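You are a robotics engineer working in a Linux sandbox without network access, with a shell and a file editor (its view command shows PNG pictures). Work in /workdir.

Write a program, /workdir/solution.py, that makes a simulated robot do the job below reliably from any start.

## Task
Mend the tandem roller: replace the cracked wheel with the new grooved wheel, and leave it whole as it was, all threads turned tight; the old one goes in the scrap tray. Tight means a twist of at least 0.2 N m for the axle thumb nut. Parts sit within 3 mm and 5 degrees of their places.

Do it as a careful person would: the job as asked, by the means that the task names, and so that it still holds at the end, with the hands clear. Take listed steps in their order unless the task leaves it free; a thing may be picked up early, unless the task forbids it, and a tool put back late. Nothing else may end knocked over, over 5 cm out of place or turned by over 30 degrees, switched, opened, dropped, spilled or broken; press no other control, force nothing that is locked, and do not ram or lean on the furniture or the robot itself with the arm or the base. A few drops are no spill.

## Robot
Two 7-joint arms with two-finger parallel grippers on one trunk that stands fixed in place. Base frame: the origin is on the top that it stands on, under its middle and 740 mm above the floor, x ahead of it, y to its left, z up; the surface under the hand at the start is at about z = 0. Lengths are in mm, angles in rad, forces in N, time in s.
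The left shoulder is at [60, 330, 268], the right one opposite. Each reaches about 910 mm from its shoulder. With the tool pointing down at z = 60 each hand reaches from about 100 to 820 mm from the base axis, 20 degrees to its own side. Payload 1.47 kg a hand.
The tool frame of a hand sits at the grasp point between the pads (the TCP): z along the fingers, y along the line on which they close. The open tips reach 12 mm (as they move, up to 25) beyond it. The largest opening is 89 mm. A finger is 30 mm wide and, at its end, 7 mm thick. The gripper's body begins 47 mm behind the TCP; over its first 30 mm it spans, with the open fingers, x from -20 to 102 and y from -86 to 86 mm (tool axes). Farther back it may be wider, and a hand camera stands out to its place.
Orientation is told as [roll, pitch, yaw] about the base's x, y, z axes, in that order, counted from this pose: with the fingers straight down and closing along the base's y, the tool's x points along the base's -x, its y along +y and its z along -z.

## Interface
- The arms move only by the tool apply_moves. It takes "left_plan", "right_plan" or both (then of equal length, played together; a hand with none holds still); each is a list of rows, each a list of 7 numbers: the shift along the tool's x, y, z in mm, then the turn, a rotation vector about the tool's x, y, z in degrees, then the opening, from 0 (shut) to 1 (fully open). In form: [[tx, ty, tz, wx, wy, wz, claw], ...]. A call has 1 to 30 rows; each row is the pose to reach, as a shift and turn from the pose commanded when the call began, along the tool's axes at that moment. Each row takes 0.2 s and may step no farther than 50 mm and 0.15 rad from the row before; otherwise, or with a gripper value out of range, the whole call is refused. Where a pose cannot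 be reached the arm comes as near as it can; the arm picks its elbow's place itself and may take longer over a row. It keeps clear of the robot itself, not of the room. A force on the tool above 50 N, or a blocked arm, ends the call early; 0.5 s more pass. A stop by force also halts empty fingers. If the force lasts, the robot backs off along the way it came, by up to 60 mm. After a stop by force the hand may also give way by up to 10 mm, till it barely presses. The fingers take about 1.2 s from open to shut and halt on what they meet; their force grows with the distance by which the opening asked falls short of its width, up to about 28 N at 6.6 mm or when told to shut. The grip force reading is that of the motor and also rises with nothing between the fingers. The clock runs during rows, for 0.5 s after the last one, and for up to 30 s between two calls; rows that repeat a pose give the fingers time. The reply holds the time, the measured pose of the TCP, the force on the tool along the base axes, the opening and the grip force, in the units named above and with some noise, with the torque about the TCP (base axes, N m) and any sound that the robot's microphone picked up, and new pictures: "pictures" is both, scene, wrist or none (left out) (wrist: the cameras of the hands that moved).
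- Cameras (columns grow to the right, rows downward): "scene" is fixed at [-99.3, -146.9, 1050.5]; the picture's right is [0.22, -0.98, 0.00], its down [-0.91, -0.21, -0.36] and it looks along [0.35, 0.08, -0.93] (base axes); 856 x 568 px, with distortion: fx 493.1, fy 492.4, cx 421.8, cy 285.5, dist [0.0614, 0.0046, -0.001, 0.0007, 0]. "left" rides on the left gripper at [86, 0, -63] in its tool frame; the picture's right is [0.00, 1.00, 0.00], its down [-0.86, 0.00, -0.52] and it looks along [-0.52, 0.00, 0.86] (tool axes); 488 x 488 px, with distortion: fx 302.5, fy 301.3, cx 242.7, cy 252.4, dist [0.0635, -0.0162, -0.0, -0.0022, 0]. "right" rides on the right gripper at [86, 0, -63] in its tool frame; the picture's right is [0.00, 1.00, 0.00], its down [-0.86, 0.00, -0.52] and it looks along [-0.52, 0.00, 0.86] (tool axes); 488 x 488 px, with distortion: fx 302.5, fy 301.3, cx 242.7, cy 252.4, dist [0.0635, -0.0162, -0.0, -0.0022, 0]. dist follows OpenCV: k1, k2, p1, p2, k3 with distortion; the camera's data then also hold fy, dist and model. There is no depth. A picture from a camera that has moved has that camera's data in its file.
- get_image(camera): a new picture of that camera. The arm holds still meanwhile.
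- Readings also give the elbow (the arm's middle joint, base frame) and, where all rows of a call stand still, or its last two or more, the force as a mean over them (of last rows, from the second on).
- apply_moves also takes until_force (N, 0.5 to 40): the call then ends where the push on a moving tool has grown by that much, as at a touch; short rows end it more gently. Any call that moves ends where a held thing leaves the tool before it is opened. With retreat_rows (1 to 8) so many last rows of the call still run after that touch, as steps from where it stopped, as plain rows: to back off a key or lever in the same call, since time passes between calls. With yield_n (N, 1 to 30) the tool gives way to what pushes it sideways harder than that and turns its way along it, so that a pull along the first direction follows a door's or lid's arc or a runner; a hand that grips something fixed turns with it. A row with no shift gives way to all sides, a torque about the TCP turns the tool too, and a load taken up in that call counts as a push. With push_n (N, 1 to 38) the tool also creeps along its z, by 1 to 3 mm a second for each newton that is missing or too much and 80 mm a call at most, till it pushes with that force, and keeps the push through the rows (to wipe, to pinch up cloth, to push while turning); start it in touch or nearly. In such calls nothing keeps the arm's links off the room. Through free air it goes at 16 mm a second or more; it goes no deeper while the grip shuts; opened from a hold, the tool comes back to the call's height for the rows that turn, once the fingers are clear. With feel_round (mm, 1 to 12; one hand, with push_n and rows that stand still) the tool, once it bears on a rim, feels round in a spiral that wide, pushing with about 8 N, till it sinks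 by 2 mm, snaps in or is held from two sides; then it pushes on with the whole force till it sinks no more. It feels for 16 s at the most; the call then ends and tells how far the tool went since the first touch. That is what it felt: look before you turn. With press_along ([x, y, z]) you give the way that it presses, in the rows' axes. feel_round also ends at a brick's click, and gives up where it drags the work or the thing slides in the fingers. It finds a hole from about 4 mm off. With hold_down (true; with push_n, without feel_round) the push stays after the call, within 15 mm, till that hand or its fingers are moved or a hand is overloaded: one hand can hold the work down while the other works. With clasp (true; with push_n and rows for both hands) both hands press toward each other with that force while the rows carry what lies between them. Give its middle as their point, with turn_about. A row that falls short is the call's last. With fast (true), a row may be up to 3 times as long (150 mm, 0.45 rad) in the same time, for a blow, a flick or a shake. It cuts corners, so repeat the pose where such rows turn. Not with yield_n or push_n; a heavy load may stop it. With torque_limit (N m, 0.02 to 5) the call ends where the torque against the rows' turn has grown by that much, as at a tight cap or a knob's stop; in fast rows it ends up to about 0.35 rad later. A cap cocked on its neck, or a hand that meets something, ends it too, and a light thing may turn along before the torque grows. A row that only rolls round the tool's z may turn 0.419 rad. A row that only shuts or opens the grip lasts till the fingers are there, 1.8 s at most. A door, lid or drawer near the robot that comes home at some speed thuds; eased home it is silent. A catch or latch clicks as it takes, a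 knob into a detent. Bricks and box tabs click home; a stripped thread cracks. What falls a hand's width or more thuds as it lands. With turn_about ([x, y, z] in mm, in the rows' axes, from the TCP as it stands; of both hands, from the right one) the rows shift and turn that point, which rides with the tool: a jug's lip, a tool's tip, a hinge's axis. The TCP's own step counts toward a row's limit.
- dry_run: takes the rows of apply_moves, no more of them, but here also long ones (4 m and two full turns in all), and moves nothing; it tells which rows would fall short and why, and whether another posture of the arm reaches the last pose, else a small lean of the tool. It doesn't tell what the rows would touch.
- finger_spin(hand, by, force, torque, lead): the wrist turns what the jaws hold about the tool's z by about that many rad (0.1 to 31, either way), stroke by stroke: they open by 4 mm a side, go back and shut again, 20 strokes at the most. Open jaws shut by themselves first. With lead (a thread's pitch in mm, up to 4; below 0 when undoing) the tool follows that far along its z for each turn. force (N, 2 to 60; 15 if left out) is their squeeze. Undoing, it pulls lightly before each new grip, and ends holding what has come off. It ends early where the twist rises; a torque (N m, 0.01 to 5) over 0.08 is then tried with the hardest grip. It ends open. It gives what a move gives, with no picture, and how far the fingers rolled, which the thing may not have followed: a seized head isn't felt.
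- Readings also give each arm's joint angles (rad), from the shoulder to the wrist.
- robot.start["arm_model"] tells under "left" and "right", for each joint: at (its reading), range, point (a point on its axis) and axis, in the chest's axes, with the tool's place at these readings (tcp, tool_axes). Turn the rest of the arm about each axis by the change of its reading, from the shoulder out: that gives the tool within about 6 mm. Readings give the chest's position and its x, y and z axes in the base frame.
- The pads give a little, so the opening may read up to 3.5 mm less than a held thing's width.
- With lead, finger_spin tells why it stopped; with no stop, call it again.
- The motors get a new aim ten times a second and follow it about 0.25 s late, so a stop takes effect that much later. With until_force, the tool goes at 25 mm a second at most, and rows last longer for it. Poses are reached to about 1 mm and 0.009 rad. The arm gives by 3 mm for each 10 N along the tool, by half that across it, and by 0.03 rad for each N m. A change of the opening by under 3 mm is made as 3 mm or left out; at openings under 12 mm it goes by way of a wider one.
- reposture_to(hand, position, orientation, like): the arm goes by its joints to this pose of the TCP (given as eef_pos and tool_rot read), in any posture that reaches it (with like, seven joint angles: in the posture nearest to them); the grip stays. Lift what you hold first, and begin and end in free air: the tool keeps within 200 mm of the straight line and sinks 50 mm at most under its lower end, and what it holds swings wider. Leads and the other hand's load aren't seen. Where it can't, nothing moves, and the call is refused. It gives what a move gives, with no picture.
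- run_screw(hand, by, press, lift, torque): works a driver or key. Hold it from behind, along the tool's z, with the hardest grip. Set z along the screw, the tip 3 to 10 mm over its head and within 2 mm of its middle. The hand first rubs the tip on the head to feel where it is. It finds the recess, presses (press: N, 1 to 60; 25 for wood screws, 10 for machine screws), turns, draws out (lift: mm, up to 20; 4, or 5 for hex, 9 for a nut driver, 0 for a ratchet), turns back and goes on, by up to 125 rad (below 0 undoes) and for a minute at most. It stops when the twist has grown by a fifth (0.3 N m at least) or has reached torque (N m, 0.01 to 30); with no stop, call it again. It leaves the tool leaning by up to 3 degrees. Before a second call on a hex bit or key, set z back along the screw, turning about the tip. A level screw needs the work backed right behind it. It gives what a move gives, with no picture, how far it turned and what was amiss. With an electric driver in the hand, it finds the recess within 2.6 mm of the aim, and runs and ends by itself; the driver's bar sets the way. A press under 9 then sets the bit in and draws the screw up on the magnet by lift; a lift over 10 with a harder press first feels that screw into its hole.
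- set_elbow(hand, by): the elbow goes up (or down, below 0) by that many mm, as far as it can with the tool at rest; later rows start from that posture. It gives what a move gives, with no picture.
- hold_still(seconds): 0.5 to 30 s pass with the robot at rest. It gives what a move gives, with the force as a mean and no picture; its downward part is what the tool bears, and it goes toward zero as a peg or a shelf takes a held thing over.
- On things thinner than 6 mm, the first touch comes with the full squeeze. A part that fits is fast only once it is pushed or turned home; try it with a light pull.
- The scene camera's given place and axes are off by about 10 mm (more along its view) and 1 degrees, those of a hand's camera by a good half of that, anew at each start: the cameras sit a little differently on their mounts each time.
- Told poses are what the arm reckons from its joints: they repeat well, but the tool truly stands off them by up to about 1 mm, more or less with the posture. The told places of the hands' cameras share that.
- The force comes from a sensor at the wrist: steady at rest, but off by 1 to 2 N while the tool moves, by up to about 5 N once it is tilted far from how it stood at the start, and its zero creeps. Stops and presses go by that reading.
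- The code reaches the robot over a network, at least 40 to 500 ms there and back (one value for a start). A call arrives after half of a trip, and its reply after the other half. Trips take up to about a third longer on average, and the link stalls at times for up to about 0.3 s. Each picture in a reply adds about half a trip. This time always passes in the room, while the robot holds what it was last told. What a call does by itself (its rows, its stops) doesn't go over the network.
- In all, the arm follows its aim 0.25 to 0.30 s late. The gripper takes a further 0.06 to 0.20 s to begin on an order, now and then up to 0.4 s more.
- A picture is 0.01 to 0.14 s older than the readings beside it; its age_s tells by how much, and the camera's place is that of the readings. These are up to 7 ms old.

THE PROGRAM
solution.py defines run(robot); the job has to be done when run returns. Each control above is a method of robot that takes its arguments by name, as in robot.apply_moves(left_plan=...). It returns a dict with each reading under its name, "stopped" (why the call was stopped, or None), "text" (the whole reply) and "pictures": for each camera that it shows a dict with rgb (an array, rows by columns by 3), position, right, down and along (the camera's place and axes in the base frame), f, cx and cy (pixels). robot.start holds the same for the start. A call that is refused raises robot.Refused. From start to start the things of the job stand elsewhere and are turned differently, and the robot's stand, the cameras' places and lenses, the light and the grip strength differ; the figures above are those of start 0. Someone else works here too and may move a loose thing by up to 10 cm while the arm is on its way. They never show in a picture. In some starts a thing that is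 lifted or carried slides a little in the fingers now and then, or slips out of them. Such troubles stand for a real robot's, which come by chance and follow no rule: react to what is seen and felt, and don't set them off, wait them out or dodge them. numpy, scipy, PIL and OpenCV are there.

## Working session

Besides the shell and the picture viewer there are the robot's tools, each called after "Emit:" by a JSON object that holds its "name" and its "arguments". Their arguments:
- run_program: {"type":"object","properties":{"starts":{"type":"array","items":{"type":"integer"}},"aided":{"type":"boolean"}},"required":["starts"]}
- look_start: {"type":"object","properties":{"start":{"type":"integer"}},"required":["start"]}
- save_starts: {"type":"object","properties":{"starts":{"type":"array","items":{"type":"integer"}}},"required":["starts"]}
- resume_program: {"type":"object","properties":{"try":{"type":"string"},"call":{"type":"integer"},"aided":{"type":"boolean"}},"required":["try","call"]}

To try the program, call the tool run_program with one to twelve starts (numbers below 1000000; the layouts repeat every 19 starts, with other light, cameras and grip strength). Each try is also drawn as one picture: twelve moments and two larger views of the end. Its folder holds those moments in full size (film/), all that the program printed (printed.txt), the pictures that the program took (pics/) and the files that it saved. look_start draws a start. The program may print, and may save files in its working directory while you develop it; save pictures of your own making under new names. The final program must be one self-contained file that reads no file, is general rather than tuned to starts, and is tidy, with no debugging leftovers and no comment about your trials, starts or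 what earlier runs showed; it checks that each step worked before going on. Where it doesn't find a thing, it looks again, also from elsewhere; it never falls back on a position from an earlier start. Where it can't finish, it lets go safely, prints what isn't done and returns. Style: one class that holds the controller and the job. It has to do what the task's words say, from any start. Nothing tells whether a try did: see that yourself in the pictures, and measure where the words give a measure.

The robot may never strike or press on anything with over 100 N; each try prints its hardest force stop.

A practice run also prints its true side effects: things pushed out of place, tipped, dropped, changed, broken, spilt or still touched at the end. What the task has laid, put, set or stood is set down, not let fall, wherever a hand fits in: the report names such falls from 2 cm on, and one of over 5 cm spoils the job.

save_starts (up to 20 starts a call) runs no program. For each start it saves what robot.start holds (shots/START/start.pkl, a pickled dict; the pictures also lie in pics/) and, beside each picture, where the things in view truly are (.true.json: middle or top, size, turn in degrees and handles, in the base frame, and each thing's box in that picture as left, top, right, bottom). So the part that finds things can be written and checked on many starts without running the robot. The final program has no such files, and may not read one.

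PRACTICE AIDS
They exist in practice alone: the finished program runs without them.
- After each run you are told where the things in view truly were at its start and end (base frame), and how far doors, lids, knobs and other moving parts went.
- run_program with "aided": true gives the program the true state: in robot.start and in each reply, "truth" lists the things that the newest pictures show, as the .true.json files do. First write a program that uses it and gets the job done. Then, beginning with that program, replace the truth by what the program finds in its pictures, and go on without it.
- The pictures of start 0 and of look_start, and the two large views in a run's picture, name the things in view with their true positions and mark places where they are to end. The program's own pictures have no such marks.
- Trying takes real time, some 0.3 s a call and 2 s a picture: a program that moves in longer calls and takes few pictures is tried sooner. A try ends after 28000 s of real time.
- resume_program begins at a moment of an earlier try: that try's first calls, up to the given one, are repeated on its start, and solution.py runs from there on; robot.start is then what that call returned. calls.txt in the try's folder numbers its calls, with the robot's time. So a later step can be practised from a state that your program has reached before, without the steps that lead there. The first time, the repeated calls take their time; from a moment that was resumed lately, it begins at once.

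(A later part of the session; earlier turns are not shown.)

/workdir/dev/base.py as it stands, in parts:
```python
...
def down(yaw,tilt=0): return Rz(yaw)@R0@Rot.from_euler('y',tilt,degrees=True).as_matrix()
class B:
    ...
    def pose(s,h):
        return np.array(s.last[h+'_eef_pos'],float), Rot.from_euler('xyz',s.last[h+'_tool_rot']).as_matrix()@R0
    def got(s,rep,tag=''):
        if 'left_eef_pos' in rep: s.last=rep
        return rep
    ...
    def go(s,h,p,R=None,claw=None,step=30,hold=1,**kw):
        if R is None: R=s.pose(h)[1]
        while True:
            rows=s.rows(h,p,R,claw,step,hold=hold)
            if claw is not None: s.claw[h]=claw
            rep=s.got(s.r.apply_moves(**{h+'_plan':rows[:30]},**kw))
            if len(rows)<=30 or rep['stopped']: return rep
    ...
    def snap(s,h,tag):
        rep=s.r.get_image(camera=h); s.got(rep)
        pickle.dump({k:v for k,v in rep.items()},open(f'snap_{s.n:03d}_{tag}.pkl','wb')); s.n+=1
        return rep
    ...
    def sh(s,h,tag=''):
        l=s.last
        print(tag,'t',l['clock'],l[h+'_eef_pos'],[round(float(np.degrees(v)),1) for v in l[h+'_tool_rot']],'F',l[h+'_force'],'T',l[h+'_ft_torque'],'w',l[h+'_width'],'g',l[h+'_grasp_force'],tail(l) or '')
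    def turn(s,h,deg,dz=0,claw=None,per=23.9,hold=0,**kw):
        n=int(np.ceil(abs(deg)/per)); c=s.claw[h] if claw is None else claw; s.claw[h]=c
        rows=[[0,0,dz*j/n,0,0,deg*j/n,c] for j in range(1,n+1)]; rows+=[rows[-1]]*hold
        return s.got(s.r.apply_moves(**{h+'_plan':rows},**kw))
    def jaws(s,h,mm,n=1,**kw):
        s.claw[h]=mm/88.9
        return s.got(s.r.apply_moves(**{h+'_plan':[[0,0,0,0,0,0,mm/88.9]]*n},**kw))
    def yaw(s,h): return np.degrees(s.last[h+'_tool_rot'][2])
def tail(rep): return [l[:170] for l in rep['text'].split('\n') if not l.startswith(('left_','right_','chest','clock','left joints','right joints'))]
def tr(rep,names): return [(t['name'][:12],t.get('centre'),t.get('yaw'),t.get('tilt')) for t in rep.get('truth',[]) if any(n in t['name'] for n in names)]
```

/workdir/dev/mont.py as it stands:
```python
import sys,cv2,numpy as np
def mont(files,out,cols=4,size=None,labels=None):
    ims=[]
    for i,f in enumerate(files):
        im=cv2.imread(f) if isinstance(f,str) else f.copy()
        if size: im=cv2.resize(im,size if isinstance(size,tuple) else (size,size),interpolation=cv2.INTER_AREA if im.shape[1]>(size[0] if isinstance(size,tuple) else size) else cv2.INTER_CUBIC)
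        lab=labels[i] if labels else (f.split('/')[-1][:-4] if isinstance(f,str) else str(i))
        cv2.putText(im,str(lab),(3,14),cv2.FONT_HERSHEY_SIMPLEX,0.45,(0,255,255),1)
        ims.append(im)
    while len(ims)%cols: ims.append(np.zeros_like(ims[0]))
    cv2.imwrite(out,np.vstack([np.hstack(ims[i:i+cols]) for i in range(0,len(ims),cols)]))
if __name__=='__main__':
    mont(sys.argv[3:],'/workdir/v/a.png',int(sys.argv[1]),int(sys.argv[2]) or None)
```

Emit:
{"name": "run_program", "arguments": {"starts": [1], "aided": true}}

```text
start 1: the program ran to its end; ended at 243 s after 144 calls; force stops 0; side effects: none; picture: runs/005_start1/film.png
truly, at the start (base frame, mm): grooved wheel middle [679.0, 167.0, 7.0], turned 22.0 degrees; grooved wheel middle [511.0, 65.0, 13.0], turned 180.0 degrees; carriage cover middle [550.0, 57.0, 34.0], turned 180.0 degrees; axle thumb nut middle [589.0, 65.0, 45.0], turned 180.0 degrees; axle thumb nut middle [511.0, 65.0, 45.0], turned 180.0 degrees; cracked wheel middle [589.0, 65.0, 13.0], turned 180.0 degrees; scrap tray top [250.0, 80.0, 4.0], turned 180.0 degrees; scrap tray middle [250.0, 80.0, 15.0], turned 180.0 degrees; tandem roller carriage middle [550.0, 57.0, 24.0], turned 180.0 degrees; leaflet middle [667.0, -162.0, 133.0], turned -175.0 degrees
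truly, at the end (base frame, mm): grooved wheel middle [679.0, 167.0, 7.0], turned 22.0 degrees; grooved wheel middle [511.0, 65.0, 13.0], turned -180.0 degrees; carriage cover middle [550.0, 57.0, 34.0], turned -180.0 degrees; axle thumb nut middle [589.0, 65.0, 45.0], turned -180.0 degrees; axle thumb nut middle [500.0, 190.0, 8.0], turned -61.0 degrees; cracked wheel middle [589.0, 65.0, 13.0], turned -180.0 degrees; scrap tray top [250.0, 80.0, 4.0], turned 180.0 degrees; tandem roller carriage middle [550.0, 57.0, 24.0], turned -180.0 degrees; leaflet middle [667.0, -162.0, 133.0], turned -175.0 degrees; scrap tray middle [250.0, 80.0, 15.0], turned 180.0 degrees
] [0.0, -0.2, -86.8] F [0.9, -3.6, -0.2] T [-0.18, -0.13, -0.01] w 26.7 g 27.9 
[('axle thumb n', [590.0, 65.0, 45.0], 180.0, 0), ('axle thumb n', [512.0, 65.0, 49.0], 179.0, 0)]
shut t 190.6 [511.2, 65.0, 69.4] [0.0, 0.0, 33.0] F [0.8, -1.9, 0.1] T [-0.02, -0.03, 0.01] w 26.7 g 27.7 
turn t 193.7 [511.3, 65.7, 70.0] [0.2, -0.2, -86.8] F [-0.8, 0.4, 0.0] T [-0.02, -0.05, 0.03] w 26.7 g 27.8 
[('axle thumb n', [589.0, 65.0, 45.0], -180.0, 0), ('axle thumb n', [511.0, 65.0, 50.0], 60.0, 0)]
shut t 199.7 [511.4, 65.0, 70.3] [0.0, 0.2, 33.0] F [0.2, -0.3, 1.0] T [-0.02, -0.07, 0.01] w 26.7 g 27.9 
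turn t 202.9 [511.1, 65.1, 70.8] [-0.1, -0.4, -86.9] F [-0.6, 0.2, 0.0] T [0.0, -0.05, 0.03] w 26.7 g 27.6 
[('axle thumb n', [589.0, 65.0, 45.0], -180.0, 0), ('axle thumb n', [511.0, 65.0, 51.0], -60.0, 0)]
shut t 208.9 [510.9, 64.7, 70.7] [-0.4, 0.2, 33.0] F [-0.2, 0.1, -0.1] T [-0.01, -0.06, 0.0] w 26.7 g 28.0 
turn t 212.1 [510.8, 64.7, 71.3] [0.1, 0.0, -87.2] F [-0.5, 0.0, 0.2] T [0.0, 0.0, 0.03] w 26.7 g 27.9 
[('axle thumb n', [589.0, 65.0, 45.0], -180.0, 0), ('axle thumb n', [511.0, 65.0, 51.0], 179.0, 0)]
pull t 213.5 [510.5, 64.9, 71.3] [0.1, 0.0, -87.3] F [-1.2, 0.6, 0.0] T [0.0, -0.04, 0.01] w 26.7 g 27.9 ["stopped in row 4 (left hand): the force on the tool changed by as much as was asked; the commanded pose now lies on the row's line, as far along as the tool got"]
shut t 219.5 [510.8, 65.2, 70.4] [-0.3, 0.0, 33.1] F [0.2, 0.3, -0.1] T [-0.01, -0.03, 0.0] w 26.7 g 28.3 
turn t 222.7 [510.9, 65.0, 71.4] [0.2, 0.0, -86.9] F [-0.3, -0.1, -0.1] T [-0.02, -0.03, 0.01] w 26.7 g 28.5 
[('axle thumb n', [589.0, 65.0, 45.0], -180.0, 0), ('axle thumb n', [511.0, 65.0, 52.0], 59.0, 0)]
pull t 224.5 [510.6, 64.8, 77.5] [0.1, 0.0, -87.0] F [-0.3, 0.2, -0.5] T [-0.02, -0.05, 0.0] w 26.7 g 27.8 
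lift t 225.9 [510.9, 65.0, 102.3] [0.1, 0.0, -87.0] F [-0.2, 0.2, -0.6] T [-0.02, -0.04, -0.01] w 26.7 g 27.6 
[('axle thumb n', [589.0, 65.0, 45.0], -180.0, 0), ('axle thumb n', [511.0, 66.0, 83.0], 59.0, 0)]
[('axle thumb n', [589.0, 65.0, 45.0], -180.0, 0), ('axle thumb n', [501.0, 190.0, 81.0], -61.0, 0)]
down t 233.7 [499.7, 190.1, 26.8] [-0.1, 0.0, 152.7] F [-0.9, 0.3, 0.6] T [-0.01, -0.09, 0.0] w 26.7 g 27.6 ["stopped in row 10 (left hand): the force on the tool changed by as much as was asked; the commanded pose now lies on the row's line, as far along as the tool got"]
[('axle thumb n', [589.0, 65.0, 45.0], -180.0, 0), ('axle thumb n', [500.0, 190.0, 8.0], -61.0, 0)]
```

```bash
cd /workdir; head -42 runs/005_start1/printed.txt | cut -c1-210; tail -3 runs/005_start1/calls.txt
```

```text
turned t 6.6 [449.4, 200.9, 330.3] [-0.1, 0.0, -78.3] F [-0.1, 0.0, -0.2] T [0.0, -0.01, 0.0] w 88.8 g 0.0 ['left hand out of reach, approached as far as the arm can: row 4 (row 4: joint 7 at its end (1 is at t
[2.787, -1.733, -0.471, 1.817, -1.438, 2.672, -3.061] [0.745, -0.068, -0.08, 1.316, -0.005, 1.894, -2.477] [85.8, -311.1, 563.9]
[[450.0, 199.5, 330.2], [450.4, 200.4, 330.0], [450.3, 200.3, 330.0], [449.6, 201.0, 330.0], [449.6, 201.0, 330.0], [449.6, 201.0, 330.0], [449.6, 200.9, 330.0], [449.6, 201.0, 330.0]]
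[[450.4, 200.5, 330.1], [450.4, 200.5, 330.0], [450.4, 200.5, 330.1], [450.4, 200.5, 330.1], [450.4, 200.5, 330.1], [450.4, 200.5, 330.1], [450.4, 200.5, 330.1], [450.4, 200.5, 330.1]]
at nut t 27.0 [450.4, 200.5, 330.0] [-0.1, 0.0, -78.3] F [0.0, 0.1, -0.3] T [0.01, 0.0, 0.0] w 37.6 g 0.0 ['left hand out of reach, approached as far as the arm can: row 1 (row 1: joint 7 at its end (1 is at th
shut t 29.4 [451.8, 198.3, 326.9] [-0.1, 0.0, -78.3] F [-0.1, 0.2, -0.1] T [-0.02, 0.0, -0.01] w 0.0 g 22.4 
turn t 32.6 [451.8, 198.2, 327.0] [0.0, -0.2, 161.7] F [0.1, 0.2, -0.2] T [-0.04, 0.01, -0.01] w 0.0 g 22.2 
[('axle thumb n', [589.0, 65.0, 45.0], 180.0, 0), ('axle thumb n', [511.0, 65.0, 45.0], 180.0, 0)]
shut t 39.4 [451.9, 198.9, 327.2] [-0.2, 0.3, -78.4] F [-0.2, 0.1, -0.2] T [-0.01, -0.02, -0.01] w 0.0 g 22.9 
turn t 42.6 [452.5, 199.1, 327.9] [0.1, -0.3, 161.5] F [0.0, 0.2, -0.4] T [-0.02, 0.0, 0.0] w 0.0 g 22.4 
[('axle thumb n', [589.0, 65.0, 45.0], 180.0, 0), ('axle thumb n', [511.0, 65.0, 45.0], 180.0, 0)]
shut t 49.5 [451.9, 199.1, 327.7] [-0.2, 0.2, -78.4] F [-0.3, 0.3, -0.2] T [-0.04, -0.03, 0.01] w 0.0 g 22.5 
turn t 52.7 [452.0, 198.9, 328.1] [-0.1, -0.4, 161.8] F [0.0, 0.2, -0.3] T [-0.01, 0.01, 0.0] w 0.0 g 23.1 
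[('axle thumb n', [589.0, 65.0, 45.0], 180.0, 0), ('axle thumb n', [511.0, 65.0, 45.0], 180.0, 0)]
shut t 59.5 [452.3, 198.6, 327.0] [-0.2, 0.2, -78.2] F [-0.1, 0.1, -0.1] T [-0.02, -0.01, 0.0] w 0.0 g 23.1 
turn t 62.7 [452.4, 198.7, 327.9] [0.1, -0.3, 161.8] F [-0.1, 0.2, -0.1] T [-0.03, -0.01, -0.01] w 0.0 g 22.3 
[('axle thumb n', [589.0, 65.0, 45.0], 180.0, 0), ('axle thumb n', [511.0, 65.0, 45.0], 180.0, 0)]
shut t 69.4 [452.0, 198.9, 327.9] [-0.3, 0.1, -78.1] F [-0.1, 0.0, -0.2] T [0.01, -0.03, 0.0] w 0.0 g 22.6 
turn t 72.6 [452.3, 198.9, 328.3] [-0.1, -0.4, 161.9] F [-0.2, 0.1, -0.2] T [0.01, -0.02, 0.0] w 0.0 g 22.6 
[('axle thumb n', [589.0, 65.0, 45.0], 180.0, 0), ('axle thumb n', [511.0, 65.0, 45.0], 180.0, 0)]
shut t 79.5 [452.5, 197.8, 327.6] [-0.2, 0.0, -78.1] F [-0.1, 0.1, -0.2] T [0.0, -0.02, 0.01] w 0.0 g 22.8 
turn t 82.7 [452.3, 197.9, 328.0] [0.1, -0.4, 161.6] F [-0.1, 0.2, -0.1] T [-0.01, -0.02, 0.01] w 0.0 g 23.1 
[('axle thumb n', [589.0, 65.0, 45.0], 180.0, 0), ('axle thumb n', [511.0, 65.0, 45.0], 180.0, 0)]
shut t 89.6 [452.5, 198.2, 328.1] [-0.3, 0.1, -78.2] F [-0.2, 0.3, -0.2] T [-0.03, -0.03, 0.01] w 0.0 g 22.7 
turn t 92.8 [451.8, 198.3, 328.3] [0.0, -0.5, 161.8] F [-0.2, 0.2, -0.3] T [-0.02, -0.02, 0.01] w 0.0 g 23.3 
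[('axle thumb n', [589.0, 65.0, 45.0], 180.0, 0), ('axle thumb n', [511.0, 65.0, 45.0], 180.0, 0)]
shut t 99.5 [452.7, 198.7, 328.8] [-0.4, 0.2, -78.1] F [-0.1, 0.3, -0.3] T [-0.03, -0.01, 0.0] w 0.0 g 22.7 
turn t 102.7 [452.7, 198.8, 329.1] [0.1, -0.5, 161.9] F [0.0, 0.1, -0.2] T [-0.01, 0.0, 0.01] w 0.0 g 22.9 
[('axle thumb n', [589.0, 65.0, 45.0], 180.0, 0), ('axle thumb n', [511.0, 65.0, 45.0], 180.0, 0)]
shut t 109.4 [453.1, 197.4, 328.1] [-0.4, 0.1, -78.4] F [0.0, 0.1, 0.0] T [0.0, 0.01, 0.0] w 0.0 g 22.7 
turn t 112.6 [453.1, 197.8, 328.7] [-0.1, -0.4, 161.7] F [0.0, 0.1, -0.1] T [-0.01, 0.01, 0.0] w 0.0 g 23.0 
[('axle thumb n', [589.0, 65.0, 45.0], 180.0, 0), ('axle thumb n', [511.0, 65.0, 45.0], 180.0, 0)]
pull t 114.4 [453.0, 197.7, 335.1] [-0.1, -0.4, 161.6] F [-0.2, 0.1, -0.3] T [0.01, -0.03, 0.0] w 0.0 g 22.8 
lift t 115.8 [453.0, 197.4, 359.3] [-0.1, -0.4, 161.6] F [-0.3, 0.0, -0.3] T [0.01, -0.05, 0.0] w 0.0 g 22.8 
[('axle thumb n', [589.0, 65.0, 45.0], 180.0, 0), ('axle thumb n', [511.0, 65.0, 45.0], 180.0, 0)]
[('axle thumb n', [589.0, 65.0, 45.0], 180.0, 0), ('axle thumb n', [511.0, 65.0, 45.0], 180.0, 0)]
down t 123.0 [560.0, 190.2, 25.4] [-0.2, -0.1, 153.0] F [0.1, -0.1, 0.3] T [0.0, -0.03, 0.0] w 0.0 g 22.7 ["stopped in row 10 (left hand): the force on the tool changed by as much as was asked; the commanded po
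[('axle thumb n', [589.0, 65.0, 45.0], 180.0, 0), ('axle thumb n', [511.0, 65.0, 45.0], 180.0, 0)]
at nut t 132.1 [511.1, 65.0, 65.3] [-0.2, -0.1, 32.8] F [0.1, 0.1, -0.1] T [0.01, 0.02, 0.01] w 37.0 g 0.0 
shut t 134.3 [511.3, 64.9, 65.4] [0.2, 0.1, 33.0] F [0.1, -0.4, 0.1] T [-0.01, -0.03, 0.01] w 26.7 g 28.3 
turn t 137.5 [511.1, 64.7, 66.0] [-0.1, -0.2, -87.1] F [-0.1, -0.1, 0.3] T [-0.06, 0.01, 0.03] w 26.7 g 28.5 
[('axle thumb n', [589.0, 65.0, 45.0], 180.0, 0), ('axle thumb n', [511.0, 65.0, 46.0], 60.0, 0)]
142 239.8 s get_image
143 243.1 s apply_moves
144 243.1 s get_image
```

```bash
cd /workdir
cd dev; python3 - <<'EOF'
src=open('base.py').read()
i=src.index('def tail(rep)')
src=src[:i]+'''    def az(s,h,p): return np.degrees(np.arctan2(p[1]-(330 if h=='left' else -330),p[0]-60))
    def phi(s,h):
        p,R=s.pose(h); f=np.degrees(np.arctan2(R[1,0],R[0,0]))-s.az(h,p)
        q=np.degrees(s.last[h+'_joint angles'][6])*(1 if h=='left' else -1)
        return f+360*np.round((q-f)/360)
    def path(s,h,p,cam,tilt=0,step=40,ang=8.0):
        p0,Ra=s.pose(h); p=np.array(p,float); sh=np.array([60,330 if h=='left' else -330])
        a0,a1=s.az(h,p0),s.az(h,p); r0,r1=np.hypot(*(p0[:2]-sh)),np.hypot(*(p[:2]-sh))
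        c0=s.phi(h)+a0; c1=(cam-a1+180)%360-180+a1
        t0=Rot.from_matrix(down(c0-180).T@Ra).as_rotvec(); t1=np.radians([0,tilt,0])
        n=int(np.ceil(max(1,np.linalg.norm([r1-r0,np.radians(a1-a0)*max(r0,r1),p[2]-p0[2]])/step,np.hypot(c1-c0,np.degrees(np.linalg.norm(t1-t0)))/ang)))
        out=[]
        for k in range(1,n+1):
            t=k/n; a=np.radians(a0+(a1-a0)*t); r=r0+(r1-r0)*t
            out.append((np.array([sh[0]+r*np.cos(a),sh[1]+r*np.sin(a),p0[2]+(p[2]-p0[2])*t]),down(c0+(c1-c0)*t-180)@Rot.from_rotvec(t0+(t1-t0)*t).as_matrix()))
        return out
    def torows(s,h,poses,base=None):
        p0,Ra=base or s.pose(h)
        return [[*map(float,Ra.T@(p-p0)),*map(float,Rot.from_matrix(Ra.T@R).as_rotvec(degrees=True)),s.claw[h]] for p,R in poses]
    def mv(s,h,p,cam,tilt=0,mm=None,**kw):
        if mm is not None: s.claw[h]=mm/88.9
        poses=s.path(h,p,cam,tilt)
        for i in range(0,len(poses),29):
            rows=s.torows(h,poses[i:i+29]); rep=s.got(s.r.apply_moves(**{h+'_plan':rows+rows[-1:]},**kw))
            if tail(rep): print('   mv',p,cam,tail(rep))
        return rep
    def dry(s,h,p,cam,tilt=0):
        return s.r.dry_run(**{h+'_plan':s.torows(h,s.path(h,p,cam,tilt,step=80,ang=25))})['text']
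'''+src[i:]
open('base.py','w').write(src)
EOF
cat > e5.py <<'EOF'
ALL=['nut','cover','spacer','wheel','carriage']
def run(robot):
    b=B(robot); h='left'
    p,R=b.pose('right'); b.go('right',[p[0],p[1],500],R)
    b.mv(h,[450,200,330],0); b.mv(h,[589,65,130],90)
    for ax in (0,1):
        out=[b.last['left_eef_pos']]
        for k in range(10):
            r=[0,0,0,0,0,0,1.]; r[ax]=0.25 if k<6 else -0.25
            b.got(robot.apply_moves(left_plan=[r,r])); out.append(b.last['left_eef_pos'])
        print(out)
    for k,(x,park) in enumerate([(589,[560,190]),(511,[500,190])]):
        z=65.
        b.mv(h,[x,65,110],90,mm=38); b.go(h,[x,65,z],step=15); b.turn(h,245); b.sh(h,'at nut')
        for i in range(12):
            b.go(h,[x,65,z],down(b.yaw(h)),hold=0)
            b.jaws(h,0)
            rep=b.turn(h,-260,dz=-260/360,hold=2); b.sh(h,'turn')
            z+=260/360
            if i>=8:
                rep=b.got(robot.apply_moves(left_plan=[[0,0,-j,0,0,0,0] for j in range(1,7)],until_force=4)); b.sh(h,'pull')
                if not rep['stopped']: break
            b.jaws(h,37); b.turn(h,260)
        p,Rn=b.pose(h)
        b.go(h,p+[0,0,25],Rn,step=10); b.sh(h,'lift'); print(tr(b.snap(h,'held'),['nut']))
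        b.mv(h,park+[100],90); b.go(h,park+[35]); b.go(h,park+[20],until_force=4,step=2); b.sh(h,'down'); 
        b.jaws(h,45); b.go(h,park+[70]); print(tr(b.snap(h,'parked'),['nut']))
        b.go(h,park+[110])
    b.mv(h,[550,65,110],90,mm=62); b.snap(h,'cover')
    b.mv(h,[550,57,100],0); b.snap(h,'cover')
    b.go(h,[550,57,53.5],down(180),step=15); b.go(h,[550,57,53.5],down(180)); b.snap(h,'cover'); b.jaws(h,0,2); b.sh(h,'cover shut'); b.snap(h,'cover')
    p,Rn=b.pose(h); b.go(h,p+[0,0,30],step=3,until_force=8); b.sh(h,'cover lift'); print(tr(b.snap(h,'cover'),ALL))
    b.mv(h,[520,270,100],0); b.snap(h,'cover'); b.go(h,[520,270,32]); b.go(h,[520,270,15],until_force=4,step=2); b.sh(h,'down'); b.jaws(h,62); b.go(h,[520,270,100]); print(tr(b.snap(h,'cover'),['cover']))
    b.mv(h,[550,65,110],90,mm=36); b.snap(h,'open')
    b.mv(h,[589,65,85],90); b.snap(h,'open'); b.go(h,[589,65,46.5],down(-90),step=15); b.go(h,[589,65,46.5],down(-90)); b.jaws(h,0,2); b.sh(h,'spacer shut'); b.snap(h,'spacer')
    p,Rn=b.pose(h); b.go(h,p+[0,0,40],step=3,until_force=8); b.sh(h,'spacer lift'); print(tr(b.snap(h,'spacer'),['spacer']))
    b.mv(h,[440,190,100],90); b.go(h,[440,190,35]); b.go(h,[440,190,15],until_force=4,step=2); b.sh(h,'down'); b.jaws(h,36); b.go(h,[440,190,70]); print(tr(b.snap(h,'spacer'),['spacer'])); b.go(h,[440,190,100])
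    b.mv(h,[589,65,85],90,mm=60); b.snap(h,'open'); b.go(h,[589,65,30.5],down(-90),step=15); b.go(h,[589,65,30.5],down(-90)); b.jaws(h,0,2); b.sh(h,'wheel shut'); b.snap(h,'wheel')
    p,Rn=b.pose(h); b.go(h,p+[0,0,60],step=3,until_force=8); b.sh(h,'wheel lift'); print(tr(b.snap(h,'wheel'),['cracked']))
    b.mv(h,[250,80,100],0); b.snap(h,'tray'); b.go(h,[250,80,35]); b.go(h,[250,80,15],until_force=4,step=2); b.sh(h,'down'); b.jaws(h,58); b.go(h,[250,80,110]); print(tr(b.snap(h,'tray'),['cracked']))
    b.mv(h,[550,65,110],90,mm=70); b.snap(h,'bare'); b.mv(h,[589,65,80],90); b.snap(h,'bare'); b.mv(h,[589,105,65],90); b.snap(h,'bare');b.mv(h,[589,105,100],90)
    b.mv(h,[679,167,90],90); b.snap(h,'new'); b.go(h,[679,167,24.5],down(-90),step=15); b.go(h,[679,167,24.5],down(-90)); b.jaws(h,0,2); b.sh(h,'new shut'); b.snap(h,'new')
    b.go(h,[679,167,90]); b.mv(h,[589,65,80],90); print(tr(b.snap(h,'new'),['wheel']))
EOF
cat base.py e5.py > ../solution.py
```

```text
(no output)
```

Emit:
{"name": "run_program", "arguments": {"starts": [1], "aided": true}}

```text
start 1: the program ran to its end; ended at 307 s after 201 calls; force stops 0; side effects: tr wheel0 is still touched; picture: runs/006_start1/film.png
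truly, at the start (base frame, mm): grooved wheel middle [679.0, 167.0, 7.0], turned 22.0 degrees; grooved wheel middle [511.0, 65.0, 13.0], turned 180.0 degrees; carriage cover middle [550.0, 57.0, 34.0], turned 180.0 degrees; axle thumb nut middle [589.0, 65.0, 45.0], turned 180.0 degrees; axle thumb nut middle [511.0, 65.0, 45.0], turned 180.0 degrees; cracked wheel middle [589.0, 65.0, 13.0], turned 180.0 degrees; scrap tray top [250.0, 80.0, 4.0], turned 180.0 degrees; scrap tray middle [250.0, 80.0, 15.0], turned 180.0 degrees; tandem roller carriage middle [550.0, 57.0, 24.0], turned 180.0 degrees; leaflet middle [667.0, -162.0, 133.0], turned -175.0 degrees
truly, at the end (base frame, mm): grooved wheel middle [590.0, 65.0, 63.0], turned 22.0 degrees; spacer collar middle [442.0, 190.0, 5.0], turned -179.0 degrees; grooved wheel middle [512.0, 65.0, 13.0], turned 180.0 degrees; spacer collar middle [512.0, 65.0, 25.0], turned 180.0 degrees; carriage cover middle [521.0, 271.0, 4.0], turned 180.0 degrees; axle thumb nut middle [561.0, 192.0, 8.0], turned -15.0 degrees; axle thumb nut middle [501.0, 192.0, 8.0], turned -15.0 degrees; cracked wheel middle [251.0, 79.0, 11.0], turned 91.0 degrees; scrap tray top [250.0, 80.0, 4.0], turned 180.0 degrees; tandem roller carriage middle [551.0, 57.0, 24.0], turned 180.0 degrees; leaflet middle [667.0, -162.0, 133.0], turned -175.0 degrees; scrap tray middle [250.0, 80.0, 15.0], turned 180.0 degrees
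b n', [561.0, 192.0, 8.0], -15.0, 0), ('axle thumb n', [501.0, 192.0, 8.0], -15.0, 0)]
cover shut t 237.9 [550.7, 57.2, 52.9] [0.2, -0.2, -179.7] F [-0.4, 0.1, 0.2] T [0.01, -0.12, 0.0] w 45.9 g 27.3 
cover lift t 241.0 [550.7, 57.4, 83.2] [0.2, -0.2, -179.7] F [-0.2, 0.1, -1.1] T [0.0, -0.04, 0.0] w 45.9 g 26.6 
[('grooved whee', [679.0, 167.0, 7.0], 22.0, 0), ('grooved whee', [512.0, 65.0, 13.0], -180.0, 0), ('carriage cov', [551.0, 58.0, 64.0], -180.0, 0), ('axle thumb n', [561.0, 192.0, 8.0], -15.0, 0), ('axle thumb n', [501.0, 192.0, 8.0], -15.0, 0), ('cracked whee', [590.0, 65.0, 13.0], 180.0, 0), ('tandem rolle', [551.0, 57.0, 24.0], 180.0, 0)]
down t 246.7 [520.7, 270.3, 23.6] [-0.1, 0.0, -179.8] F [-0.9, 0.3, 0.6] T [-0.07, 0.11, -0.01] w 45.9 g 27.5 ["stopped in row 8 (left hand): the force on the tool changed by as much as was asked; the commanded pose now lies on the row's line, as far along as the tool got"]
[('carriage cov', [521.0, 271.0, 4.0], 180.0, 0)]
spacer shut t 258.0 [589.0, 65.4, 46.3] [-0.3, 0.7, -89.6] F [-2.9, 0.7, 0.0] T [0.06, -0.02, 0.01] w 22.1 g 27.9 
spacer lift t 261.7 [589.5, 65.8, 86.8] [-0.2, 0.6, -89.7] F [-0.3, 0.0, -0.3] T [0.01, -0.04, 0.01] w 22.1 g 27.9 
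[('spacer colla', [590.0, 66.0, 65.0], -179.0, 0), ('spacer colla', [512.0, 65.0, 25.0], 180.0, 0)]
down t 267.0 [440.9, 190.5, 26.7] [0.0, -0.6, -89.8] F [-0.2, 0.1, 0.5] T [0.0, -0.04, 0.0] w 22.1 g 28.4 ["stopped in row 6 (left hand): the force on the tool changed by as much as was asked; the commanded pose now lies on the row's line, as far along as the tool got"]
[('spacer colla', [442.0, 190.0, 5.0], -179.0, 0)]
wheel shut t 276.8 [588.7, 64.8, 30.3] [-0.1, -0.2, -90.1] F [-2.8, 1.0, 0.0] T [0.05, 0.0, 0.01] w 47.9 g 27.7 
wheel lift t 281.9 [588.9, 64.6, 90.9] [0.1, -0.2, -90.2] F [-0.4, -0.1, -0.7] T [0.03, -0.06, 0.0] w 47.9 g 27.2 
[('cracked whee', [590.0, 65.0, 74.0], -179.0, 1)]
down t 288.4 [250.0, 79.5, 28.5] [-0.4, -0.1, -179.6] F [-0.1, -0.2, 0.2] T [0.05, -0.05, 0.01] w 47.9 g 27.6 ["stopped in row 6 (left hand): the force on the tool changed by as much as was asked; the commanded pose now lies on the row's line, as far along as the tool got"]
[('cracked whee', [251.0, 79.0, 11.0], 91.0, 0)]
new shut t 304.2 [679.1, 167.3, 24.4] [0.3, 0.2, -89.7] F [-0.4, -0.2, 0.0] T [0.03, -0.06, 0.01] w 47.5 g 27.3 
[('grooved whee', [589.0, 65.0, 63.0], 22.0, 1), ('grooved whee', [512.0, 65.0, 13.0], 180.0, 0), ('cracked whee', [251.0, 79.0, 11.0], 91.0, 0)]
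```

```bash
cd /workdir; head -22 runs/006_start1/printed.txt | cut -c1-300; tail -1 runs/006_start1/calls.txt; ls runs/006_start1/pics | grep png | tr '\n' ' '
```

```text
[[588.8, 64.0, 130.5], [589.1, 65.2, 130.5], [589.1, 65.1, 130.5], [589.1, 65.1, 130.5], [589.1, 65.1, 130.5], [589.1, 65.1, 130.5], [589.8, 65.8, 130.5], [589.7, 65.8, 130.5], [589.1, 65.2, 130.4], [589.1, 65.3, 130.4], [589.1, 65.3, 130.4]]
[[589.1, 65.3, 130.4], [589.1, 65.3, 130.4], [589.1, 65.3, 130.4], [589.1, 65.3, 130.4], [589.1, 65.3, 130.4], [590.1, 64.6, 130.7], [590.1, 64.6, 130.6], [590.1, 64.6, 130.6], [590.1, 64.6, 130.6], [590.1, 64.6, 130.6], [589.1, 64.9, 130.4]]
at nut t 36.8 [588.2, 64.4, 64.5] [0.2, -0.4, 24.6] F [0.0, -0.1, 0.0] T [0.02, -0.01, 0.0] w 37.6 g 0.1 
turn t 42.4 [588.8, 63.9, 65.6] [-0.2, -0.2, -75.0] F [-2.3, -2.6, -0.2] T [-0.05, -0.02, -0.02] w 26.7 g 28.2 
turn t 51.6 [588.6, 64.9, 66.4] [-0.3, -0.1, -74.8] F [-1.5, -2.9, -0.1] T [-0.05, 0.0, 0.01] w 26.7 g 27.8 
turn t 61.0 [588.5, 64.6, 67.8] [0.1, 0.1, -75.0] F [0.2, -0.4, -0.2] T [-0.1, 0.11, 0.02] w 26.1 g 27.9 
turn t 70.5 [588.5, 64.9, 67.7] [-0.1, -0.3, -75.1] F [-1.5, -2.1, -0.5] T [-0.01, -0.01, 0.02] w 26.7 g 28.4 
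turn t 79.7 [588.8, 64.4, 68.3] [-0.3, -0.4, -74.9] F [-1.3, -2.0, -2.9] T [-0.04, -0.05, 0.03] w 26.7 g 27.6 
turn t 88.9 [588.7, 64.4, 68.9] [-0.1, -0.2, -75.1] F [-1.4, -2.0, -0.4] T [-0.03, 0.01, 0.01] w 26.1 g 28.0 
turn t 98.5 [588.8, 64.3, 68.3] [0.0, -0.3, -74.9] F [-0.9, -2.1, -1.1] T [-0.11, 0.01, 0.01] w 26.7 g 27.8 
turn t 107.7 [588.7, 64.6, 70.0] [0.0, 0.1, -74.9] F [-0.2, 0.5, -2.5] T [-0.02, -0.03, 0.01] w 26.7 g 28.3 
turn t 117.0 [589.1, 64.3, 71.0] [-0.2, -0.1, -75.1] F [-0.3, -0.3, -0.1] T [-0.02, -0.04, 0.0] w 26.1 g 27.8 
pull t 118.8 [588.6, 64.9, 77.1] [-0.2, 0.0, -75.2] F [-0.2, 0.1, -0.9] T [-0.01, -0.03, -0.02] w 26.1 g 27.9 
lift t 120.2 [588.8, 65.0, 102.6] [-0.2, 0.0, -75.2] F [0.1, 0.1, -0.7] T [-0.01, 0.01, 0.0] w 26.1 g 28.0 
[('axle thumb n', [589.0, 67.0, 84.0], 0.0, 0), ('axle thumb n', [512.0, 65.0, 45.0], -180.0, 0)]
down t 125.5 [560.1, 189.9, 27.0] [-0.1, -0.1, -89.9] F [-0.2, 0.2, 0.2] T [-0.02, -0.01, 0.0] w 26.1 g 28.1 ["stopped in row 7 (left hand): the force on the tool changed by as much as was asked; the commanded pose now lies on the row's line, as far along as the tool got"]
[('axle thumb n', [561.0, 192.0, 8.0], -15.0, 0), ('axle thumb n', [512.0, 65.0, 45.0], -180.0, 0)]
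at nut t 134.9 [511.8, 65.2, 65.4] [-0.1, -0.1, 24.8] F [0.0, 0.2, -0.3] T [-0.04, -0.01, -0.01] w 38.3 g 0.1 
turn t 140.3 [510.9, 64.3, 64.2] [-0.3, 0.1, -74.6] F [-1.4, -2.4, -0.7] T [-0.06, 0.0, -0.03] w 26.7 g 27.9 
turn t 149.5 [510.3, 64.8, 66.2] [0.0, -0.2, -74.9] F [-1.7, 0.5, -0.5] T [-0.04, -0.1, -0.01] w 26.7 g 27.4 
turn t 158.7 [510.1, 64.9, 66.2] [-0.1, 0.1, -74.9] F [-2.3, 1.4, -0.2] T [-0.02, -0.03, 0.01] w 26.1 g 27.9 
turn t 168.1 [511.0, 64.0, 66.2] [-0.1, -0.3, -75.0] F [-0.6, -3.1, -1.5] T [-0.16, 0.02, -0.01] w 26.7 g 27.8 
201 307.4 s get_image
000_left.png 000_right.png 000_scene.png 091_left.png 098_left.png 158_left.png 164_left.png 167_left.png 170_left.png 173_left.png 175_left.png 177_left.png 179_left.png 185_left.png 187_left.png 189_left.png 193_left.png 196_left.png 202_left.png 205_left.png 210_left.png 212_left.png 214_left.png 219_left.png 222_left.png 224_left.png 226_left.png 229_left.png 233_left.png 236_left.png 
```

```bash
cd /workdir
P=runs/006_start1/pics; python3 dev/mont.py 4 420 $P/170_left.png $P/173_left.png $P/179_left.png $P/187_left.png $P/196_left.png $P/212_left.png $P/224_left.png $P/226_left.png $P/229_left.png $P/236_left.png $P/185_left.png $P/219_left.png; tail -12 runs/006_start1/calls.txt | tr '\n' ';'
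```

```text
190 296.9 s apply_moves;191 297.0 s get_image;192 298.1 s apply_moves;193 299.6 s apply_moves;194 299.6 s get_image;195 301.4 s apply_moves;196 302.4 s apply_moves;197 304.2 s apply_moves;198 304.3 s get_image;199 305.8 s apply_moves;200 307.3 s apply_moves;201 307.4 s get_image;
```

View /workdir/v/a.png

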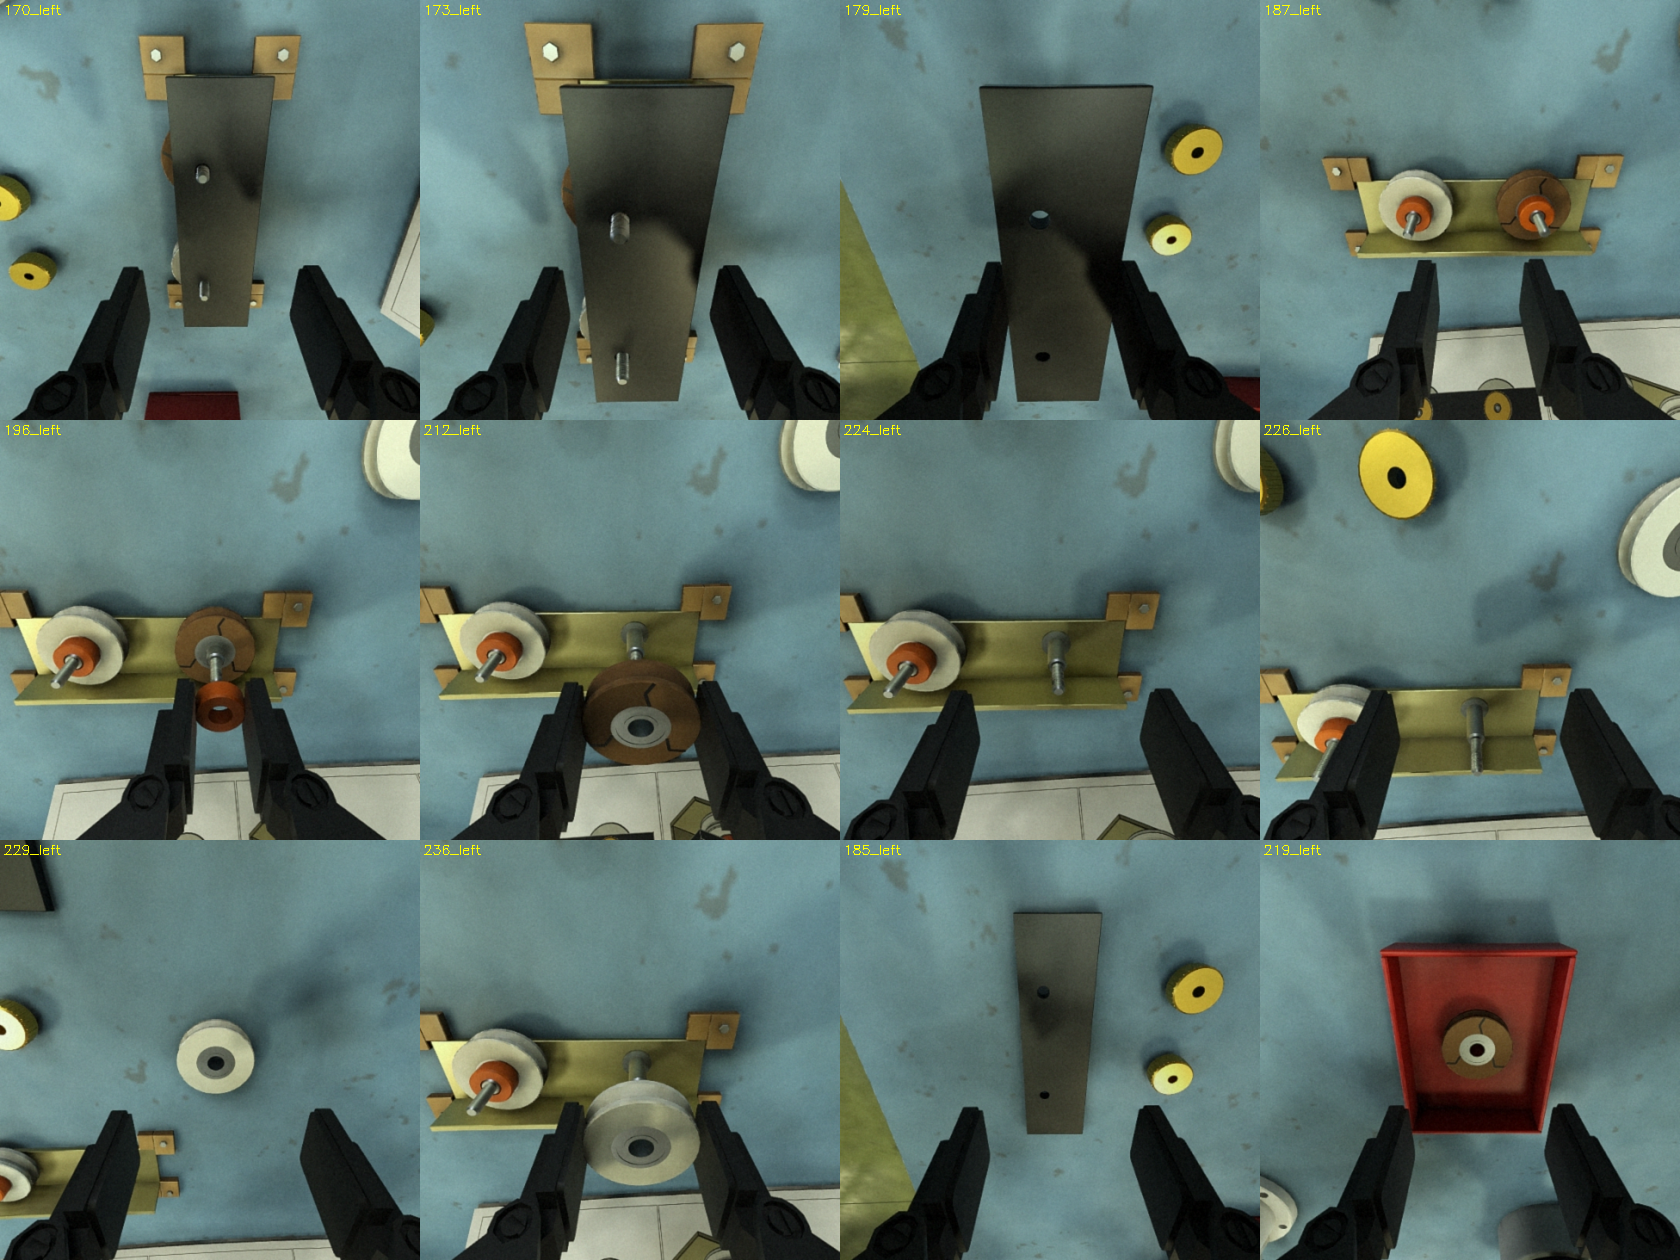

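```bash
cd /workdir/dev; cat > e6.py <<'EOF'
ALL=['nut','cover','spacer','wheel','carriage']
def run(robot):
    b=B(robot); h='left'
    b.last=robot.hold_still(seconds=0.5); b.claw[h]=0
    R=down(-90)
    for dx,dy in [(0,0),(0,1),(0,-1.5),(1.5,0),(-2,0),(0,3),(-3,-3)]:
        c=[589.3+dx,64.8+dy]
        b.go(h,c+[80],R); b.go(h,c+[77],R); b.sh(h,('above',dx,dy))
        rep=b.go(h,c+[27],R,until_force=6,step=3,hold=0); b.sh(h,'  down')
        if b.pose(h)[0][2]>33:
            rep=b.got(robot.apply_moves(left_plan=[[0,0,0,0,0,0,0]]*10,push_n=8,feel_round=4,pictures='wrist')); b.sh(h,'  feel'); print(rep['text'].split('\n')[-1][:400]); print('  ',tr(rep,['grooved','carriage']))
        p=b.pose(h)[0]; b.go(h,[p[0],p[1],80],step=5)
EOF
cat base.py e6.py > ../solution.py
```

```text
(no output)
```

Emit:
{"name": "resume_program", "arguments": {"try": "006_start1", "call": 201, "aided": true}}

```text
start 1: the program ran to its end; ended at 397 s after 35 calls; force stops 0; side effects: tr wheel0 is still touched; picture: runs/007_start1/film.png
truly, at the start (base frame, mm): grooved wheel middle [679.0, 167.0, 7.0], turned 22.0 degrees; grooved wheel middle [511.0, 65.0, 13.0], turned 180.0 degrees; carriage cover middle [550.0, 57.0, 34.0], turned 180.0 degrees; axle thumb nut middle [589.0, 65.0, 45.0], turned 180.0 degrees; axle thumb nut middle [511.0, 65.0, 45.0], turned 180.0 degrees; cracked wheel middle [589.0, 65.0, 13.0], turned 180.0 degrees; scrap tray top [250.0, 80.0, 4.0], turned 180.0 degrees; scrap tray middle [250.0, 80.0, 15.0], turned 180.0 degrees; tandem roller carriage middle [550.0, 57.0, 24.0], turned 180.0 degrees; leaflet middle [667.0, -162.0, 133.0], turned -175.0 degrees
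truly, at the end (base frame, mm): grooved wheel middle [590.0, 65.0, 62.0], turned 21.0 degrees; spacer collar middle [442.0, 190.0, 5.0], turned -179.0 degrees; grooved wheel middle [511.0, 64.0, 13.0], turned 180.0 degrees; spacer collar middle [511.0, 64.0, 25.0], turned 180.0 degrees; carriage cover middle [521.0, 271.0, 4.0], turned 180.0 degrees; axle thumb nut middle [561.0, 192.0, 8.0], turned -15.0 degrees; axle thumb nut middle [501.0, 192.0, 8.0], turned -15.0 degrees; cracked wheel middle [251.0, 79.0, 11.0], turned 91.0 degrees; scrap tray top [250.0, 80.0, 4.0], turned 180.0 degrees; tandem roller carriage middle [550.0, 56.0, 24.0], turned 180.0 degrees; leaflet middle [667.0, -162.0, 133.0], turned -175.0 degrees; scrap tray middle [250.0, 80.0, 15.0], turned 180.0 degrees
0), ('tandem rolle', [550.0, 56.0, 24.0], 180.0, 0)]
('above', -2, 0) t 362.2 [587.6, 64.8, 76.3] [-0.1, 0.0, -89.9] F [-0.3, -0.3, -0.4] T [0.05, -0.06, 0.0] w 47.2 g 26.9 
  down t 366.5 [588.0, 64.9, 30.4] [-0.1, 0.0, -89.9] F [-0.5, -0.1, 0.6] T [0.05, -0.07, 0.01] w 47.2 g 27.0 ["stopped in row 17 (left hand): the force on the tool changed by as much as was asked; the commanded pose now lies on the row's line, as far along as the tool got"]
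('above', 0, 3) t 371.3 [589.5, 68.3, 77.6] [-0.1, 0.0, -89.9] F [-0.4, -0.1, -0.4] T [0.03, -0.06, 0.0] w 47.2 g 27.0 
  down t 374.0 [589.4, 67.7, 53.8] [-0.1, 0.0, -89.9] F [-0.6, -0.1, 0.6] T [0.04, -0.06, 0.02] w 47.2 g 26.9 ["stopped in row 11 (left hand): the force on the tool changed by as much as was asked; the commanded pose now lies on the row's line, as far along as the tool got"]
  feel t 380.5 [588.3, 65.6, 30.1] [0.5, -0.3, -89.9] F [-0.4, 0.1, 0.3] T [0.04, -0.05, 0.01] w 47.2 g 27.0 ['the left tool went since the first touch: [-1.9, -1.8, -23.4]', 'stopped in row 10 (left hand): it sank and bears again, or is held from two sides; the commanded pose is now the measured one']
stopped in row 10 (left hand): it sank and bears again, or is held from two sides; the commanded pose is now the measured one
   [('grooved whee', [590.0, 65.0, 13.0], 21.0, 1), ('grooved whee', [511.0, 65.0, 13.0], -180.0, 0), ('carriage cov', [521.0, 271.0, 4.0], 180.0, 0), ('tandem rolle', [550.0, 57.0, 24.0], -180.0, 0)]
('above', -3, -3) t 385.3 [586.5, 61.8, 77.3] [0.0, 0.0, -89.9] F [-0.3, -0.1, -0.4] T [0.03, -0.06, 0.02] w 47.2 g 26.2 
  down t 388.0 [586.8, 62.5, 53.5] [0.1, 0.0, -89.9] F [0.4, 0.8, 0.7] T [0.08, -0.08, 0.01] w 47.2 g 26.8 ["stopped in row 10 (left hand): the force on the tool changed by as much as was asked; the commanded pose now lies on the row's line, as far along as the tool got"]
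  feel t 393.7 [588.3, 65.0, 30.2] [-0.2, -0.3, -90.0] F [-0.7, 0.1, 0.7] T [0.03, -0.07, 0.02] w 47.2 g 26.8 ['the left tool went since the first touch: [1.0, 2.6, -23.5]', 'stopped in row 10 (left hand): it sank and bears again, or is held from two sides; the commanded pose is now the measured one']
stopped in row 10 (left hand): it sank and bears again, or is held from two sides; the commanded pose is now the measured one
   [('grooved whee', [589.0, 64.0, 13.0], 21.0, 0), ('grooved whee', [511.0, 64.0, 13.0], 180.0, 0), ('carriage cov', [521.0, 271.0, 4.0], 180.0, 0), ('tandem rolle', [550.0, 56.0, 24.0], 180.0, 0)]
```

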